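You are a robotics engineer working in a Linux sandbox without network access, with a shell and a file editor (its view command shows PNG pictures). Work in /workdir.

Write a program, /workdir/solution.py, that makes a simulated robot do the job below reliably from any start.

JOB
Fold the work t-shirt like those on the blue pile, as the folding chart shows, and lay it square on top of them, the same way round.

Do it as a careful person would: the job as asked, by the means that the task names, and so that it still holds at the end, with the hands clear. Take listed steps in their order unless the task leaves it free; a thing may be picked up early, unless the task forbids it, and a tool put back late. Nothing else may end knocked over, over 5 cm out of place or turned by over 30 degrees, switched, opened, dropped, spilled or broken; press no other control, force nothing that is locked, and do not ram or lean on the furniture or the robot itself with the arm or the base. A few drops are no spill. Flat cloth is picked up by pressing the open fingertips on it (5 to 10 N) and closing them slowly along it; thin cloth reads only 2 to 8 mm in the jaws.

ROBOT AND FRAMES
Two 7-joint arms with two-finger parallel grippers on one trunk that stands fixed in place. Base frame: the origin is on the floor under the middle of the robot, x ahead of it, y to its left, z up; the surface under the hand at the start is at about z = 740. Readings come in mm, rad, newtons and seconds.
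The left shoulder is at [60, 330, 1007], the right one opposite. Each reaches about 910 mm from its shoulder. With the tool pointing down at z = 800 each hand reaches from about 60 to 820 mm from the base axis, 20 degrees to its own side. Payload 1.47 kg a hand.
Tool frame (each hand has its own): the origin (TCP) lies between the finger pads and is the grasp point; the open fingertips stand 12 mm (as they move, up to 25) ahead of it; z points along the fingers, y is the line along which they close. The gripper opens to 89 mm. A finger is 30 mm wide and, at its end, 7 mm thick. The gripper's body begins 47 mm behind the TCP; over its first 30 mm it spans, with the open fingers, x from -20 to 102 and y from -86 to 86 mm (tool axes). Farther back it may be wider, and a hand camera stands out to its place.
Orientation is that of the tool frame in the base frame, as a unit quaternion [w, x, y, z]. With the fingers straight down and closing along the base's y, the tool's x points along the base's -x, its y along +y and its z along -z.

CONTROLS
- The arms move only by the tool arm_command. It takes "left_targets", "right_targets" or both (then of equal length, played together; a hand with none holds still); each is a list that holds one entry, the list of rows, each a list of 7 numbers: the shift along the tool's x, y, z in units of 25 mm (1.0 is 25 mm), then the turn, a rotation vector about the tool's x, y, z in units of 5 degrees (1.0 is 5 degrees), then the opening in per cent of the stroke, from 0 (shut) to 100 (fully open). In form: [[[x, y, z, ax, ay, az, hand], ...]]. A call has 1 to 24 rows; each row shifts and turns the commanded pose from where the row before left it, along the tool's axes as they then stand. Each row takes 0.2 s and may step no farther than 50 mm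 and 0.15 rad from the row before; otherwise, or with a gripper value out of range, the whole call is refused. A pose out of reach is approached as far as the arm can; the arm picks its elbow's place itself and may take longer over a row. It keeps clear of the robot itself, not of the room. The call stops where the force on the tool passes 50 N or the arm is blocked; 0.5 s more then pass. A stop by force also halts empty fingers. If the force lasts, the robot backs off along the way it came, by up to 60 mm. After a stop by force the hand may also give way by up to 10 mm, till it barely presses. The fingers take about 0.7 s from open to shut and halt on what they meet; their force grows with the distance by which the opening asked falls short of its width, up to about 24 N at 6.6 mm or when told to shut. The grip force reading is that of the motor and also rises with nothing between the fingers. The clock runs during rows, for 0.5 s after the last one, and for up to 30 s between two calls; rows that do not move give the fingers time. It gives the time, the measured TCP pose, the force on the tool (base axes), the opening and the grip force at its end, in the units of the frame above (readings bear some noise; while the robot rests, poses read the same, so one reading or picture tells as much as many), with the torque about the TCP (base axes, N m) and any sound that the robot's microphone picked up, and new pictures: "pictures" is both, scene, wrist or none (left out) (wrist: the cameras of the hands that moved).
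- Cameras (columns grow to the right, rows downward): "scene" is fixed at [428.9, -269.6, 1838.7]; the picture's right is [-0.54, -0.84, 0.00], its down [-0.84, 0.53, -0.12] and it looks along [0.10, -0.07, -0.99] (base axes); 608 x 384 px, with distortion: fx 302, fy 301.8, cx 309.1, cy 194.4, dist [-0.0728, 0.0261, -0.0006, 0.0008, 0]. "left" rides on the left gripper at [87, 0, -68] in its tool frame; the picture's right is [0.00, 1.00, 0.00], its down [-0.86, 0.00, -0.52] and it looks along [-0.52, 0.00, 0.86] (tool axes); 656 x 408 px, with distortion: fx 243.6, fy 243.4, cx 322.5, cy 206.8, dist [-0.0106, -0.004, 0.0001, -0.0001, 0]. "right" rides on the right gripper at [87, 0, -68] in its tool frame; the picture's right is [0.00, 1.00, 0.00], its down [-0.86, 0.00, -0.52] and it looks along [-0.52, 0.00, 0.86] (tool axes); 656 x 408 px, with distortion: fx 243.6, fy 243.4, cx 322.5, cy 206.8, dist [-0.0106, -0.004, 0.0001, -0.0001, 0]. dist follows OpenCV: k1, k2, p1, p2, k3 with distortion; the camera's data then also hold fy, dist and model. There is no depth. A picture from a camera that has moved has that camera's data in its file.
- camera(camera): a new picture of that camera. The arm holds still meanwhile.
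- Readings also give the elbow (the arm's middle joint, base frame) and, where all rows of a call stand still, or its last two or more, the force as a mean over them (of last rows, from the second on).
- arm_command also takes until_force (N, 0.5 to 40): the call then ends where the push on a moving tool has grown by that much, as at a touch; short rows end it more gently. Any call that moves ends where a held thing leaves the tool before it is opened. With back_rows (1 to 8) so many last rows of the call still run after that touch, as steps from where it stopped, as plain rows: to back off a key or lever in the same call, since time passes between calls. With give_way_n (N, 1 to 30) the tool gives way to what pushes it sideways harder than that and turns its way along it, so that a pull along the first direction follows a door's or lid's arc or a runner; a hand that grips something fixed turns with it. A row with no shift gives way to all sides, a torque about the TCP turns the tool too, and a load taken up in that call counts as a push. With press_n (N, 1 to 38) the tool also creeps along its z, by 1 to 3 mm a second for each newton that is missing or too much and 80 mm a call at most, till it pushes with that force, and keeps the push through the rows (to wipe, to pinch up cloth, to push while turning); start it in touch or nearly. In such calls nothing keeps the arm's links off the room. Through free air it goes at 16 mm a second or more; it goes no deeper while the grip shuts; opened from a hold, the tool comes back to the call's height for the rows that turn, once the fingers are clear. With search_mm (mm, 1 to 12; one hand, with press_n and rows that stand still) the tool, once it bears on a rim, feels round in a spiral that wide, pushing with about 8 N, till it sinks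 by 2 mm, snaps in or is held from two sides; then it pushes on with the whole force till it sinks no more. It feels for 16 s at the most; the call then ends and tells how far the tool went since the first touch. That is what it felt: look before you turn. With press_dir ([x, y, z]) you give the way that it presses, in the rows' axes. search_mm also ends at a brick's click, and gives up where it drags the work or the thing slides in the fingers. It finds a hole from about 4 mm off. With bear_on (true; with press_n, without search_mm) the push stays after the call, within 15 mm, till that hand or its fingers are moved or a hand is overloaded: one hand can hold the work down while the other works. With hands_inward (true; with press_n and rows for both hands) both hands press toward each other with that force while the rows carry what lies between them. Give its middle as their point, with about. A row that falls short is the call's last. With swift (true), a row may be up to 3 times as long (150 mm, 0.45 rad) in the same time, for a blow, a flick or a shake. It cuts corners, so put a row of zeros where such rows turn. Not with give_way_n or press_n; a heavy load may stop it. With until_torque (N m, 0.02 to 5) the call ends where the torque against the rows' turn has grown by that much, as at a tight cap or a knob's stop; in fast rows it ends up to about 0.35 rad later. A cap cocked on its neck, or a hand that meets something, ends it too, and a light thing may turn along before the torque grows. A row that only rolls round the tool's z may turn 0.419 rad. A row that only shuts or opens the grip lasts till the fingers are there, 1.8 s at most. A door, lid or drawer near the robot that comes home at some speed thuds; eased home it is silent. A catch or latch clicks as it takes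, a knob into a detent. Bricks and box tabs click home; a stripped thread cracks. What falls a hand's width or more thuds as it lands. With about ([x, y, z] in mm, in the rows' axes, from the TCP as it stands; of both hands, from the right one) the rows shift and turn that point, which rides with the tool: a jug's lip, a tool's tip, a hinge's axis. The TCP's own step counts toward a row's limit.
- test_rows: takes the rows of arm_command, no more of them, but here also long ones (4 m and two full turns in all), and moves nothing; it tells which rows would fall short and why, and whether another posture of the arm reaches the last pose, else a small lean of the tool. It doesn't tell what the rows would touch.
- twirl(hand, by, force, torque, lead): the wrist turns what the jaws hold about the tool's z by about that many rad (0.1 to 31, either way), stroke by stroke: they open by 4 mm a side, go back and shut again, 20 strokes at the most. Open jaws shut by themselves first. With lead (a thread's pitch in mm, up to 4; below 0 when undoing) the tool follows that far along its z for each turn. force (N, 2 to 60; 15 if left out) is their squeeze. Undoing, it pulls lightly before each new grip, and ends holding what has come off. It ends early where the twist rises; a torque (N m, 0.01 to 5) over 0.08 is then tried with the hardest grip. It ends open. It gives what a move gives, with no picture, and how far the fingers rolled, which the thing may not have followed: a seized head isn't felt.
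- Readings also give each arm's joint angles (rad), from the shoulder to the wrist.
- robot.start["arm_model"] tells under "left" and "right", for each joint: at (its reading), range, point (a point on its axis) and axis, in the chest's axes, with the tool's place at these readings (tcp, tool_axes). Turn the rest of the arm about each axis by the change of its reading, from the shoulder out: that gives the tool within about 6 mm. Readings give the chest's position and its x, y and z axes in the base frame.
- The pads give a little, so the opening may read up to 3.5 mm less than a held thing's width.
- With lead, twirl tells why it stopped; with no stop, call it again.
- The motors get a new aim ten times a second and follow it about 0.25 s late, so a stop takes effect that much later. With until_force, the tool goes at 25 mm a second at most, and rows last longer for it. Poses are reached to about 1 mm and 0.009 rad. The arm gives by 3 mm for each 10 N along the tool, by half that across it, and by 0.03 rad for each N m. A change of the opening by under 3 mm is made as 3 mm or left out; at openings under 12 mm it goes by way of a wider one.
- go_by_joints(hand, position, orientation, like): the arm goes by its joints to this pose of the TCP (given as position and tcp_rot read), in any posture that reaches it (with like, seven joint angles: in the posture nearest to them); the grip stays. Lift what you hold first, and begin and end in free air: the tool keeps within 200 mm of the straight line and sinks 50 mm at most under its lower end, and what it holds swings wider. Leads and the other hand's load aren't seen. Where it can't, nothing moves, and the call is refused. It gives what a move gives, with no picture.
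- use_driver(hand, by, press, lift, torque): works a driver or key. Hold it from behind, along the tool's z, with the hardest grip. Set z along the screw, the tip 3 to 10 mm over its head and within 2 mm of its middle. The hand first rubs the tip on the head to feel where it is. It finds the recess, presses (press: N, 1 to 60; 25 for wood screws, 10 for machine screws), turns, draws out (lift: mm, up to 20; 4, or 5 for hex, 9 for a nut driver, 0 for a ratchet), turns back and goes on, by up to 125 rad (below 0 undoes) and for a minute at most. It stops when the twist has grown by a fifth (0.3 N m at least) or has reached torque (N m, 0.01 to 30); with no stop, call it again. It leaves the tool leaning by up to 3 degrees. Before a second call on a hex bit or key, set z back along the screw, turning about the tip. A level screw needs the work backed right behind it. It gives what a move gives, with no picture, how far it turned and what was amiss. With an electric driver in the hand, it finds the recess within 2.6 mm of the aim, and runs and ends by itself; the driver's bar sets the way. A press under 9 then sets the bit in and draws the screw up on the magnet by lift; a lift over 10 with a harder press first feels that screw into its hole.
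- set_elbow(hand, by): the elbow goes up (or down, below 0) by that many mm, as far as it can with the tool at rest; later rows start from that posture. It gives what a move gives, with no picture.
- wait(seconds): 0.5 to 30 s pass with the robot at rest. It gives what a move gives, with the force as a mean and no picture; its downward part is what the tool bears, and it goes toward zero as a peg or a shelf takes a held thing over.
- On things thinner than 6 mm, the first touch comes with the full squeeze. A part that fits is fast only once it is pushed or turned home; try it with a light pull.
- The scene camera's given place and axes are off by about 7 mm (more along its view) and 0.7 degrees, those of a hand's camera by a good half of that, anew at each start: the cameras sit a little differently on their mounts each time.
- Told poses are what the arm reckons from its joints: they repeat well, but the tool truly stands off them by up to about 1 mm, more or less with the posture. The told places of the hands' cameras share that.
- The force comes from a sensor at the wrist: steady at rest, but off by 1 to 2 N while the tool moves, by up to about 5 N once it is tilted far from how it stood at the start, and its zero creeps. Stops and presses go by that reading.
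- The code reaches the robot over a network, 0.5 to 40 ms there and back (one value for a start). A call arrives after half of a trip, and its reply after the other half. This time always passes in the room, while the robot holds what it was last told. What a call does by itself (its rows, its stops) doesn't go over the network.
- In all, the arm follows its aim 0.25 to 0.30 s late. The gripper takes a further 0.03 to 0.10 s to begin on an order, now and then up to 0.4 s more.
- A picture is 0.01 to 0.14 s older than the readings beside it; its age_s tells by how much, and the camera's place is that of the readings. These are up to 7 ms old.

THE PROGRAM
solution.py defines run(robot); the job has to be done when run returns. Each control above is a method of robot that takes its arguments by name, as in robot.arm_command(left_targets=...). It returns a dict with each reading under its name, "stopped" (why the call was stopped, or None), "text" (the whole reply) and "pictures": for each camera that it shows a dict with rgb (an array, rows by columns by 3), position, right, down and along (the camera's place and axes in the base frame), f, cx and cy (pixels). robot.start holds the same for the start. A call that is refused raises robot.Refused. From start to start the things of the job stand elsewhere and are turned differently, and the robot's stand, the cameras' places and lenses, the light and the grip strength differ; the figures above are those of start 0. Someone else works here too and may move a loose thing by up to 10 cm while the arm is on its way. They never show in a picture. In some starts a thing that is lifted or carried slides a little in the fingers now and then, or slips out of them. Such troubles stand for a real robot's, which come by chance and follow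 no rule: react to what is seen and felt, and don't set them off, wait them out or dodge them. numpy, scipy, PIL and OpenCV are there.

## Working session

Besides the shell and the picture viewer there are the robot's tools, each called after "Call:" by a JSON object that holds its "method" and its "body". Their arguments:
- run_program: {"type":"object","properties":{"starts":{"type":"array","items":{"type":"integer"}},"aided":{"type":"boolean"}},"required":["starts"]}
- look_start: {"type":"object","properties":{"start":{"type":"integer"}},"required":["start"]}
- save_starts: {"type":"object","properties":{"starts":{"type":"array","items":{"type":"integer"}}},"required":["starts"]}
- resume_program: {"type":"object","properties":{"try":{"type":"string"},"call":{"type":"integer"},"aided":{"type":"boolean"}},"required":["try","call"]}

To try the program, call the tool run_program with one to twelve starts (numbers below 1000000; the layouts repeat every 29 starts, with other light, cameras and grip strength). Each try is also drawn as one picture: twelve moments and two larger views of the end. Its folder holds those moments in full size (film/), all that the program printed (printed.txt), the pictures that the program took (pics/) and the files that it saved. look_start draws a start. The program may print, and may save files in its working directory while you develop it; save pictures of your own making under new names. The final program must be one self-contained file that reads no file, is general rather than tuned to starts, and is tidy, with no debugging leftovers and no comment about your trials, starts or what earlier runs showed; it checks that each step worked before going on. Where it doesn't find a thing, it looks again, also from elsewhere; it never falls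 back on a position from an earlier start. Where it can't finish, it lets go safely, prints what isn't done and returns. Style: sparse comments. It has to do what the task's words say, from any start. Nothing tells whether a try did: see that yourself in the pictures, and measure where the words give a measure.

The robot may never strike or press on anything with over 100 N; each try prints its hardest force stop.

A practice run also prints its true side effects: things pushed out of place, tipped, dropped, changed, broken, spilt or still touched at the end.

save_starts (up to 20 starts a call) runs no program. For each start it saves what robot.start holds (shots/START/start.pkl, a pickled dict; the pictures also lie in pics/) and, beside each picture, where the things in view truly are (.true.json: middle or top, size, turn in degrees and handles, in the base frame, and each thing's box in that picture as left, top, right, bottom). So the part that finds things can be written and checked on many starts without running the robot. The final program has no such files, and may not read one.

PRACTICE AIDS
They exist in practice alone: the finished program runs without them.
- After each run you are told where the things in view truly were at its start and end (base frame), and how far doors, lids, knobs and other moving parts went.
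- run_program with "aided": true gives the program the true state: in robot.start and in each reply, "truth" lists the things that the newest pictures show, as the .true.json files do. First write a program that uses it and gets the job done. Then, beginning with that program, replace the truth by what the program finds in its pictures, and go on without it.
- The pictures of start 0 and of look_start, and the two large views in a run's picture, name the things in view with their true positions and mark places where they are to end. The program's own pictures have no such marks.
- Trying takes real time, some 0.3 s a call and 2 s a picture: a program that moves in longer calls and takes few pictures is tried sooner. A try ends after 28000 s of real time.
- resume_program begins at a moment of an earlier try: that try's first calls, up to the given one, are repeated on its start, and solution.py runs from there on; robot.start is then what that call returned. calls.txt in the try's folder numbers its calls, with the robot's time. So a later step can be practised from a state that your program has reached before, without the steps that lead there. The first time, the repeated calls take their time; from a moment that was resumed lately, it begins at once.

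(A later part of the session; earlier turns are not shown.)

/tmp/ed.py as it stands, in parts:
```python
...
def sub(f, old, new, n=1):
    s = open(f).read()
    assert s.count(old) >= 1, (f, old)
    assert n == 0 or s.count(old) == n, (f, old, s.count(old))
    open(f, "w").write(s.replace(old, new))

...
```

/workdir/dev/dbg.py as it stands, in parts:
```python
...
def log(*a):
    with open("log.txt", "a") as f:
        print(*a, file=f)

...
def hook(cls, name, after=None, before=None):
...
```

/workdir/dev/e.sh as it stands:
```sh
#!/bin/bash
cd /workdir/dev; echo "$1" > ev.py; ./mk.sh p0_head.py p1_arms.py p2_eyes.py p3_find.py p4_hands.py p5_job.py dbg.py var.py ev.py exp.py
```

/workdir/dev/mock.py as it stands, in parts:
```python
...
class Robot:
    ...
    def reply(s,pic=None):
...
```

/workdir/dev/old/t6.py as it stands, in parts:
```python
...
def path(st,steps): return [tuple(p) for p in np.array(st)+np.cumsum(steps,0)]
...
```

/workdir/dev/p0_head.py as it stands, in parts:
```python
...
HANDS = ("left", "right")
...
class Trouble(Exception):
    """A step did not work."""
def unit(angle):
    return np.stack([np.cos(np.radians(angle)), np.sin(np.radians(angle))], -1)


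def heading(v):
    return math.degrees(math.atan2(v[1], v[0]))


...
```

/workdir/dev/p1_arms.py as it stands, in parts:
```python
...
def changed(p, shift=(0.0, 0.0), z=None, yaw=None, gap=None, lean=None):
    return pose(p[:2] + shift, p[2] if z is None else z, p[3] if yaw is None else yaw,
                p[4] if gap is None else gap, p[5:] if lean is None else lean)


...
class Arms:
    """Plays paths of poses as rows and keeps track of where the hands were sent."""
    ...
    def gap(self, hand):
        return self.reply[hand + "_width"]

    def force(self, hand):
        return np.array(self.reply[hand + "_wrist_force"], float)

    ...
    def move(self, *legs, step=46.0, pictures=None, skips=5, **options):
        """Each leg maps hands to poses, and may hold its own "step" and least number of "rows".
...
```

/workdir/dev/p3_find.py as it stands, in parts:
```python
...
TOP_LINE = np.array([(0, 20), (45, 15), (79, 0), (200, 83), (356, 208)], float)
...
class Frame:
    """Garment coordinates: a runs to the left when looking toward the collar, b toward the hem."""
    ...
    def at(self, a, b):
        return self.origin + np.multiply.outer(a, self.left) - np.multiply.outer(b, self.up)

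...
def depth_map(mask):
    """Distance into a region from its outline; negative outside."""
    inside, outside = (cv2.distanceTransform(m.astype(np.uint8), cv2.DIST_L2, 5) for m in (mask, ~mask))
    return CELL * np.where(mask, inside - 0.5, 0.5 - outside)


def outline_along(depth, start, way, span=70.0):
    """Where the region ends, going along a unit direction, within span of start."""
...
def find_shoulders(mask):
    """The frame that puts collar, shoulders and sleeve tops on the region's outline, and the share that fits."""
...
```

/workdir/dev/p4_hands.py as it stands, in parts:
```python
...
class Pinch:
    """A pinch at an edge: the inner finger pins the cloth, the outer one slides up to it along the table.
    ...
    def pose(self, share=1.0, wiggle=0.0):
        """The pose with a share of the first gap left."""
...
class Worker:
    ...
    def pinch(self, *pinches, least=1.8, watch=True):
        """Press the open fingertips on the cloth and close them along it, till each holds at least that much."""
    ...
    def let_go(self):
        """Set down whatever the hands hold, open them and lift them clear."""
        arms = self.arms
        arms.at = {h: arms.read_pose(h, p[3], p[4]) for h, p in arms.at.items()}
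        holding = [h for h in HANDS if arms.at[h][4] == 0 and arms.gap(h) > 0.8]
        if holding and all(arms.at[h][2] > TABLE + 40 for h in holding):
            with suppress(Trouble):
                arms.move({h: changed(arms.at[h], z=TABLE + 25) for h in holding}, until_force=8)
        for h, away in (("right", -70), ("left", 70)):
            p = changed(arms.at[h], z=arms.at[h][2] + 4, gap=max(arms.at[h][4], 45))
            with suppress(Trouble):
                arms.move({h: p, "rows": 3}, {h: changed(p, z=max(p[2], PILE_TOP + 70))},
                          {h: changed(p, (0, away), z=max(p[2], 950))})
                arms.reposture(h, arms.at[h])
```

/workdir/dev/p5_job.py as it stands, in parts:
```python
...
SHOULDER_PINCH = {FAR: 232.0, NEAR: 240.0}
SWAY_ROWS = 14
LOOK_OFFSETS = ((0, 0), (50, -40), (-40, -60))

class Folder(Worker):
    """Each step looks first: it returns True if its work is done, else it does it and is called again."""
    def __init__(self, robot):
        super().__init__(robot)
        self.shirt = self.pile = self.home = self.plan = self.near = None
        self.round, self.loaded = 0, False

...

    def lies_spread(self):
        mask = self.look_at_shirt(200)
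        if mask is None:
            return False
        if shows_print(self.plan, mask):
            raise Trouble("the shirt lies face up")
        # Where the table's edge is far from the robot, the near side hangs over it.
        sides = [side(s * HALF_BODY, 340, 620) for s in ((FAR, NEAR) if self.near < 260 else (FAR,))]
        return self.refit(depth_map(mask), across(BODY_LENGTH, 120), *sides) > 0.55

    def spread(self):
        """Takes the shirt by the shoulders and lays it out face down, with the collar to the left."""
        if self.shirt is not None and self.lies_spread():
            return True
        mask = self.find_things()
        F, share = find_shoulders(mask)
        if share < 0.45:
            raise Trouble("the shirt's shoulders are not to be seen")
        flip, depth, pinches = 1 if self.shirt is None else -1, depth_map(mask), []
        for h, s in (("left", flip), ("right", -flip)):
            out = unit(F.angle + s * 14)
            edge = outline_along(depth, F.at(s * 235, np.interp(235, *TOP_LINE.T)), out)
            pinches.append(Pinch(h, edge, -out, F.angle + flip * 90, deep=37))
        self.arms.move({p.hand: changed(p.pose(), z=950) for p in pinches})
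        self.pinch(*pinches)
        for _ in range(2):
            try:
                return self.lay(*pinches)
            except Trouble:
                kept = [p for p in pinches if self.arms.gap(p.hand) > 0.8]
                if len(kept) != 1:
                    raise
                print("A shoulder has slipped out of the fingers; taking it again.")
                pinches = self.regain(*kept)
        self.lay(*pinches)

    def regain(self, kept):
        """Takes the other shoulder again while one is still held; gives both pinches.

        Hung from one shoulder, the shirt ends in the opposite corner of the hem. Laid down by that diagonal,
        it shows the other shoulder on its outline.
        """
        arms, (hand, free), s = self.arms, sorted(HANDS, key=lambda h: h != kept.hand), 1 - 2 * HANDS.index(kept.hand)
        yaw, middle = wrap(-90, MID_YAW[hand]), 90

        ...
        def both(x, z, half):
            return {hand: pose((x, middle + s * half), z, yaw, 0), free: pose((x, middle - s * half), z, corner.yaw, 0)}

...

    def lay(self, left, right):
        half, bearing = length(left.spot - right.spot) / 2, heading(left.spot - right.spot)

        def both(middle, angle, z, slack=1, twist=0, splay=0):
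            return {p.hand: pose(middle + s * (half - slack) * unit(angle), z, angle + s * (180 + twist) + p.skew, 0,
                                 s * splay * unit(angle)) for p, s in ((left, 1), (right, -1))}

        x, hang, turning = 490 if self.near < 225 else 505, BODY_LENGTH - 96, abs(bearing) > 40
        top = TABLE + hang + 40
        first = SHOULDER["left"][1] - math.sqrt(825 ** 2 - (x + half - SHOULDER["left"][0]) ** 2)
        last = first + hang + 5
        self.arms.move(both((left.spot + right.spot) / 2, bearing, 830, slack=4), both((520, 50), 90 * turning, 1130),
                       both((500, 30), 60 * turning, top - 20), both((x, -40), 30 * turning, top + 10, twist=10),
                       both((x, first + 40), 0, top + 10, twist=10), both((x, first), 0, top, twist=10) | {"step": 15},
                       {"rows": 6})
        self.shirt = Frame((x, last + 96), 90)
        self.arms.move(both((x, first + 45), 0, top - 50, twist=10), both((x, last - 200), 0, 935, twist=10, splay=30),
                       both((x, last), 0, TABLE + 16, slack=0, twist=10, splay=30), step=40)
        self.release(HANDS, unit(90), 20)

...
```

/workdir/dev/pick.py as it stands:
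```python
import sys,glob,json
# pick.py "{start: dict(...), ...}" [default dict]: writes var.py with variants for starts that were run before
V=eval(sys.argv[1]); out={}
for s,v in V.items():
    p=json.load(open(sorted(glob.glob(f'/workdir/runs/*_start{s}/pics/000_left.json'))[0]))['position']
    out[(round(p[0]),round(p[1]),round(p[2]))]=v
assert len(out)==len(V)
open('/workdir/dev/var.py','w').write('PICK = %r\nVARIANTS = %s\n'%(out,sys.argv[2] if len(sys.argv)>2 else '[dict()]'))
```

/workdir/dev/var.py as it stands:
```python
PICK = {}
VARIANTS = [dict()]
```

View /workdir/v/a.png

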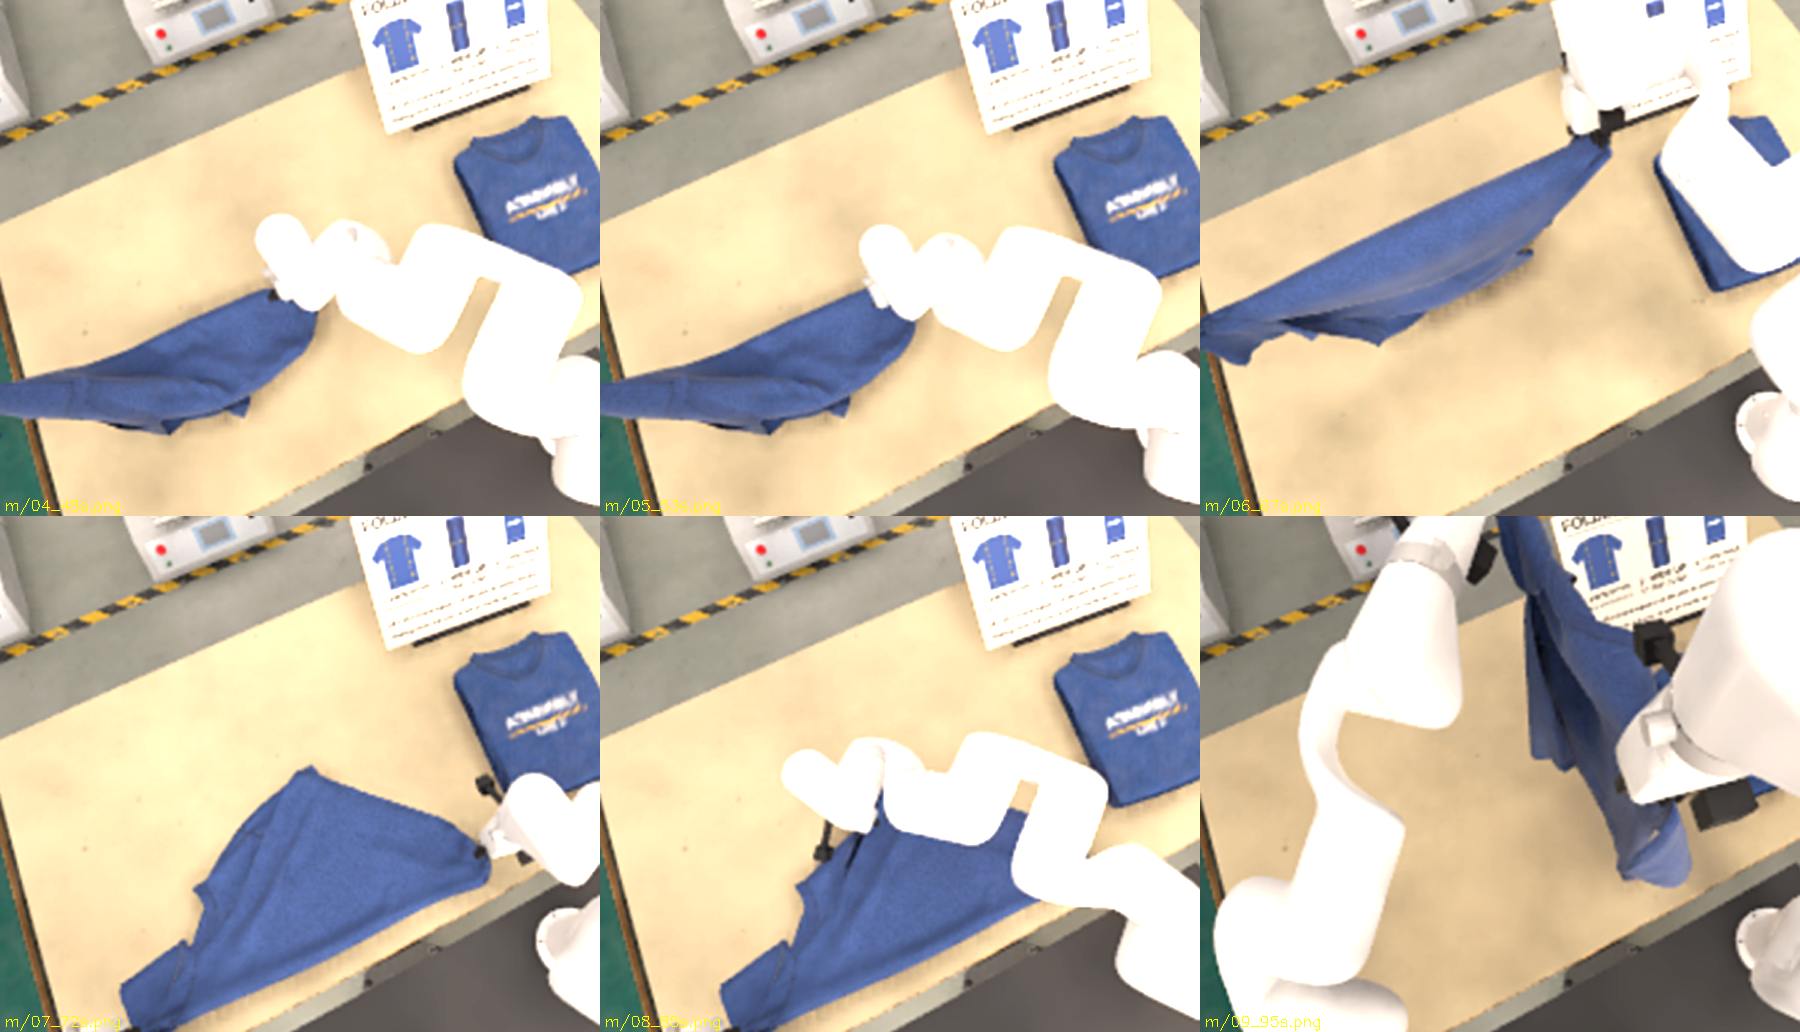

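```bash
cd /workdir/dev; python3 - <<'E'
exec(open("/tmp/ed.py").read().split("# ---- arms")[0])
sub("p1_arms.py", """    def force(self, hand):""", """    def holds(self, hand):
        return self.gap(hand) > 0.8 and self.reply[hand + "_grip_force"] > 5

    def force(self, hand):""")
sub("p4_hands.py", "arms.at[h][4] == 0 and arms.gap(h) > 0.8]", "arms.at[h][4] == 0 and arms.holds(h)]")
sub("p5_job.py", "self.shirt = self.pile = self.home = self.plan = self.near = None", "self.shirt = self.pile = self.home = self.plan = self.near = self.dropped = None")
s=open("p5_job.py").read()
i,j=s.index("        F, share = find_shoulders(mask)"),s.index("    def regain(")
s=s[:i]+'''        (F, share), depth, pinches = find_shoulders(mask), depth_map(mask), []
        flip, dropped, self.dropped = 1 if self.shirt is None else -1, self.dropped, None
        if dropped:
            F, flip = dropped, 1
        elif share < 0.45:
            raise Trouble("the shirt's shoulders are not to be seen")
        for h, s in (("left", flip), ("right", -flip)):
            out = unit(F.angle + s * 14)
            edge = outline_along(depth, F.at(s * 235, np.interp(235, *TOP_LINE.T)), out, 160)
            pinches.append(Pinch(h, edge, -out, F.angle + flip * 90, deep=37))
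        self.arms.move({p.hand: changed(p.pose(), z=950) for p in pinches})
        self.pinch(*pinches)
        try:
            self.lay(*pinches, shake=bool(dropped))
        except Trouble:
            kept = [p for p in pinches if self.arms.holds(p.hand)]
            if len(kept) == 1:
                print("A shoulder has slipped out of the fingers; taking it again.")
                return self.lay(*self.regain(*kept), shake=True)
            # A dropped shirt's shoulders land below the hands.
            left, right = (self.arms.at[h][:2] for h in HANDS)
            angle = heading(left - right) - 90
            self.shirt, self.dropped = None, Frame((left + right) / 2 + 111 * unit(angle), angle)
            raise

'''+s[j:]
open("p5_job.py","w").write(s)
sub("p5_job.py", "def lay(self, left, right):", "def lay(self, left, right, shake=False):")
sub("p5_job.py", """        self.arms.move(both((left.spot + right.spot) / 2, bearing, 830, slack=4), both((520, 50), 90 * turning, 1130),
                       both((500, 30), 60 * turning, top - 20), both((x, -40), 30 * turning, top + 10, twist=10),
                       both((x, first + 40), 0, top + 10, twist=10), both((x, first), 0, top, twist=10) | {"step": 15},
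                       {"rows": 6})
""", """        lift = [both((left.spot + right.spot) / 2, bearing, 830, slack=4), both((520, 50), 90 * turning, 1130),
                both((500, 30), 60 * turning, top - 20)]
        if shake and SHAKE:
            for tilt in (25, -25):
                cos, sin = unit(tilt)
                poses = both((480, 30), 60 * turning, top + 10, slack=half * (1 - cos) + 2, twist=SHAKE)
                lift += [{h: changed(poses[h], z=top + s * half * sin - by) for h, s in zip(HANDS, (1, -1))}
                         for by in (0, 45, 0, 45, 0, 45, 0)] + [{"rows": 4}]
            lift.append(lift[2])
        self.arms.move(*lift, both((x, -40), 30 * turning, top + 10, twist=10),
                       both((x, first + 40), 0, top + 10, twist=10), both((x, first), 0, top, twist=10) | {"step": 15},
                       {"rows": 6})
""")
sub("p5_job.py", "SWAY_ROWS = 14", "SWAY_ROWS = 14\nSHAKE = 20")
E
cat > h5.py <<'E'

SLIP, ROW = None, 12
_lay = Folder.lay
def lay(W, *a, **k):
    if getattr(W, "slipped", 0):
        return _lay(W, *a, **k)
    W.slipped = 1
    send = Arms.send
    def short(self, path, pictures, options):
        Arms.send = send
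        send(self, path[:ROW], None, {})
        self.move({h: changed(self.at[h], gap=25) for h in SLIP} | {"rows": 4}, {h: changed(self.at[h], gap=0) for h in SLIP} | {"rows": 4})
        raise Trouble("test slip")
    Arms.send = short
    return _lay(W, *a, **k)
Folder.lay = lay
_work = Folder.work
Folder.work = lambda W, *steps: _work(W, *steps[:1])
hook(Folder, "lies_spread", after=lambda W, r: log("SPREAD", r))
_spread = Folder.spread
def spread(W):
    if W.shirt is not None:
        W.lies_spread()
        return True
    return _spread(W)
Folder.spread = spread
E
python3 pick.py "{1237: dict(SLIP=['right']), 1238: dict(SLIP=['right'],ROW=14), 1239: dict(SLIP=['left']), 1240: dict(SLIP=['left'],ROW=14), 1241: dict(SLIP=['left','right']), 1243: dict(SLIP=['left','right'],ROW=16), 1245: dict(SLIP=['left','right'],ROW=9), 1246: dict(SLIP=['right'],SHAKE=0)}"; ./mk.sh p0_head.py p1_arms.py p2_eyes.py p3_find.py p4_hands.py p5_job.py dbg.py var.py h5.py
```

```text
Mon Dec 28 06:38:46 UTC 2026
```

Call:
{"method": "run_program", "body": {"starts": [1237,1238,1239,1240,1241,1243,1245,1246], "aided": true}}

```text
start 1237: the program ran to its end; ended at 119 s after 39 calls; force stops 0; side effects: none; picture: runs/073_start1237/film.png
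truly, at the start (base frame, mm): work t-shirt middle [530.0, -23.0, 751.0], its own corners (two of the hem, then the upper outer ends) [[678.0, 18.0, 766.0], [416.0, 68.0, 790.0], [694.0, -290.0, 741.0], [361.0, 255.0, 741.0]], the middle of its top edge [689.0, 92.0, 742.0], 47% lying open
truly, at the end (base frame, mm): work t-shirt middle [456.0, 278.0, 742.0], its own corners (two of the hem, then the upper outer ends) [[642.0, 46.0, 744.0], [296.0, -77.0, 725.0], [292.0, 436.0, 596.0], [639.0, 376.0, 764.0]], the middle of its top edge [453.0, 381.0, 753.0], 50% lying open
A shoulder has slipped out of the fingers; taking it again.
The shirt lies folded on the pile.

start 1238: the program ran to its end; ended at 117 s after 39 calls; force stops 0; side effects: none; picture: runs/073_start1238/film.png
truly, at the start (base frame, mm): work t-shirt middle [453.0, -121.0, 751.0], its own corners (two of the hem, then the upper outer ends) [[603.0, -91.0, 766.0], [346.0, -23.0, 790.0], [598.0, -399.0, 741.0], [303.0, 167.0, 741.0]], the middle of its top edge [620.0, -18.0, 742.0], 47% lying open; folded work t-shirt middle [435.0, -609.0, 789.0], turned -88.0 degrees; folded work t-shirt middle [450.0, -605.0, 769.0], turned -87.0 degrees; folded work t-shirt middle [444.0, -603.0, 749.0], turned -90.0 degrees
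truly, at the end (base frame, mm): work t-shirt middle [467.0, 216.0, 751.0], its own corners (two of the hem, then the upper outer ends) [[641.0, -23.0, 742.0], [303.0, -134.0, 743.0], [214.0, 343.0, 741.0], [670.0, 340.0, 769.0]], the middle of its top edge [511.0, 418.0, 760.0], 60% lying open
A shoulder has slipped out of the fingers; taking it again.
The shirt lies folded on the pile.

start 1239: the program ran to its end; ended at 124 s after 40 calls; force stops 0; side effects: none; picture: runs/073_start1239/film.png
truly, at the start (base frame, mm): work t-shirt middle [460.0, -82.0, 751.0], its own corners (two of the hem, then the upper outer ends) [[612.0, -66.0, 766.0], [363.0, 25.0, 790.0], [579.0, -372.0, 741.0], [338.0, 219.0, 741.0]], the middle of its top edge [636.0, 5.0, 742.0], 47% lying open; folded work t-shirt middle [465.0, -642.0, 789.0], turned -96.0 degrees; folded work t-shirt middle [482.0, -650.0, 769.0], turned -95.0 degrees; folded work t-shirt middle [475.0, -646.0, 749.0], turned -98.0 degrees
truly, at the end (base frame, mm): work t-shirt middle [512.0, 217.0, 750.0], its own corners (two of the hem, then the upper outer ends) [[718.0, -113.0, 741.0], [392.0, -2.0, 741.0], [322.0, 346.0, 782.0], [756.0, 368.0, 741.0]], the middle of its top edge [477.0, 323.0, 757.0], 65% lying open
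A shoulder has slipped out of the fingers; taking it again.
The shirt lies folded on the pile.

start 1240: the program ran to its end; ended at 128 s after 39 calls; force stops 0; side effects: none; picture: runs/073_start1240/film.png
truly, at the start (base frame, mm): work t-shirt middle [447.0, -109.0, 751.0], its own corners (two of the hem, then the upper outer ends) [[600.0, -95.0, 766.0], [351.0, -1.0, 790.0], [563.0, -401.0, 741.0], [329.0, 193.0, 741.0]], the middle of its top edge [624.0, -24.0, 742.0], 47% lying open; folded work t-shirt middle [448.0, -668.0, 789.0], turned -96.0 degrees; folded work t-shirt middle [465.0, -675.0, 769.0], turned -95.0 degrees; folded work t-shirt middle [459.0, -672.0, 749.0], turned -97.0 degrees
truly, at the end (base frame, mm): work t-shirt middle [504.0, 192.0, 746.0], its own corners (two of the hem, then the upper outer ends) [[745.0, -136.0, 742.0], [313.0, -121.0, 742.0], [232.0, 356.0, 741.0], [745.0, 342.0, 741.0]], the middle of its top edge [491.0, 352.0, 746.0], 84% lying open
A shoulder has slipped out of the fingers; taking it again.
The shirt lies folded on the pile.

start 1241: the program ran to its end; ended at 99 s after 37 calls; force stops 0; side effects: none; picture: runs/073_start1241/film.png
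truly, at the start (base frame, mm): work t-shirt middle [476.0, 64.0, 751.0], its own corners (two of the hem, then the upper outer ends) [[629.0, 57.0, 766.0], [396.0, 185.0, 790.0], [550.0, -241.0, 741.0], [400.0, 380.0, 741.0]], the middle of its top edge [663.0, 124.0, 742.0], 47% lying open; folded work t-shirt middle [441.0, -514.0, 789.0], turned -100.0 degrees; folded work t-shirt middle [457.0, -523.0, 769.0], turned -99.0 degrees; folded work t-shirt middle [451.0, -514.0, 749.0], turned -102.0 degrees
truly, at the end (base frame, mm): work t-shirt middle [480.0, 224.0, 748.0], its own corners (two of the hem, then the upper outer ends) [[727.0, -99.0, 746.0], [268.0, -95.0, 746.0], [216.0, 445.0, 754.0], [755.0, 463.0, 755.0]], the middle of its top edge [462.0, 286.0, 775.0], 73% lying open
Trying again: test slip.
The shirt lies folded on the pile.

start 1243: the program ran to its end; ended at 97 s after 35 calls; force stops 0; side effects: none; picture: runs/073_start1243/film.png
truly, at the start (base frame, mm): work t-shirt middle [415.0, -47.0, 751.0], its own corners (two of the hem, then the upper outer ends) [[569.0, -42.0, 766.0], [326.0, 66.0, 790.0], [514.0, -345.0, 741.0], [314.0, 261.0, 741.0]], the middle of its top edge [597.0, 27.0, 742.0], 47% lying open; folded work t-shirt middle [449.0, -582.0, 789.0], turned -92.0 degrees; folded work t-shirt middle [466.0, -583.0, 769.0], turned -90.0 degrees
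truly, at the end (base frame, mm): work t-shirt middle [501.0, 227.0, 749.0], its own corners (two of the hem, then the upper outer ends) [[760.0, -49.0, 742.0], [299.0, -78.0, 746.0], [234.0, 476.0, 757.0], [756.0, 451.0, 746.0]], the middle of its top edge [480.0, 274.0, 780.0], 69% lying open
Trying again: test slip.
The shirt lies folded on the pile.

start 1245: the program ran to its end; ended at 96 s after 36 calls; force stops 0; side effects: none; picture: runs/073_start1245/film.png
truly, at the start (base frame, mm): work t-shirt middle [527.0, -84.0, 751.0], its own corners (two of the hem, then the upper outer ends) [[677.0, -54.0, 766.0], [420.0, 14.0, 790.0], [672.0, -362.0, 741.0], [377.0, 205.0, 741.0]], the middle of its top edge [694.0, 19.0, 742.0], 47% lying open; folded work t-shirt middle [474.0, -619.0, 789.0], turned -94.0 degrees; folded work t-shirt middle [491.0, -623.0, 769.0], turned -93.0 degrees; folded work t-shirt middle [484.0, -621.0, 749.0], turned -95.0 degrees
truly, at the end (base frame, mm): work t-shirt middle [497.0, 265.0, 749.0], its own corners (two of the hem, then the upper outer ends) [[717.0, -56.0, 741.0], [258.0, -4.0, 742.0], [246.0, 503.0, 741.0], [767.0, 481.0, 749.0]], the middle of its top edge [477.0, 306.0, 783.0], 66% lying open
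Trying again: test slip.
The shirt lies folded on the pile.

start 1246: the program ran to its end; ended at 110 s after 35 calls; force stops 0; side effects: none; picture: runs/073_start1246/film.png
truly, at the start (base frame, mm): work t-shirt middle [433.0, -54.0, 751.0], its own corners (two of the hem, then the upper outer ends) [[581.0, -17.0, 766.0], [322.0, 39.0, 790.0], [590.0, -326.0, 741.0], [271.0, 228.0, 741.0]], the middle of its top edge [595.0, 56.0, 742.0], 47% lying open; folded work t-shirt middle [438.0, -655.0, 789.0], turned -81.0 degrees; folded work t-shirt middle [452.0, -650.0, 769.0], turned -80.0 degrees; folded work t-shirt middle [446.0, -642.0, 749.0], turned -83.0 degrees; folding chart middle [796.0, -687.0, 875.0], turned -90.0 degrees
truly, at the end (base frame, mm): work t-shirt middle [465.0, 203.0, 750.0], its own corners (two of the hem, then the upper outer ends) [[627.0, -57.0, 744.0], [277.0, -158.0, 742.0], [231.0, 359.0, 741.0], [653.0, 333.0, 773.0]], the middle of its top edge [514.0, 398.0, 771.0], 63% lying open
A shoulder has slipped out of the fingers; taking it again.
The shirt lies folded on the pile.
```

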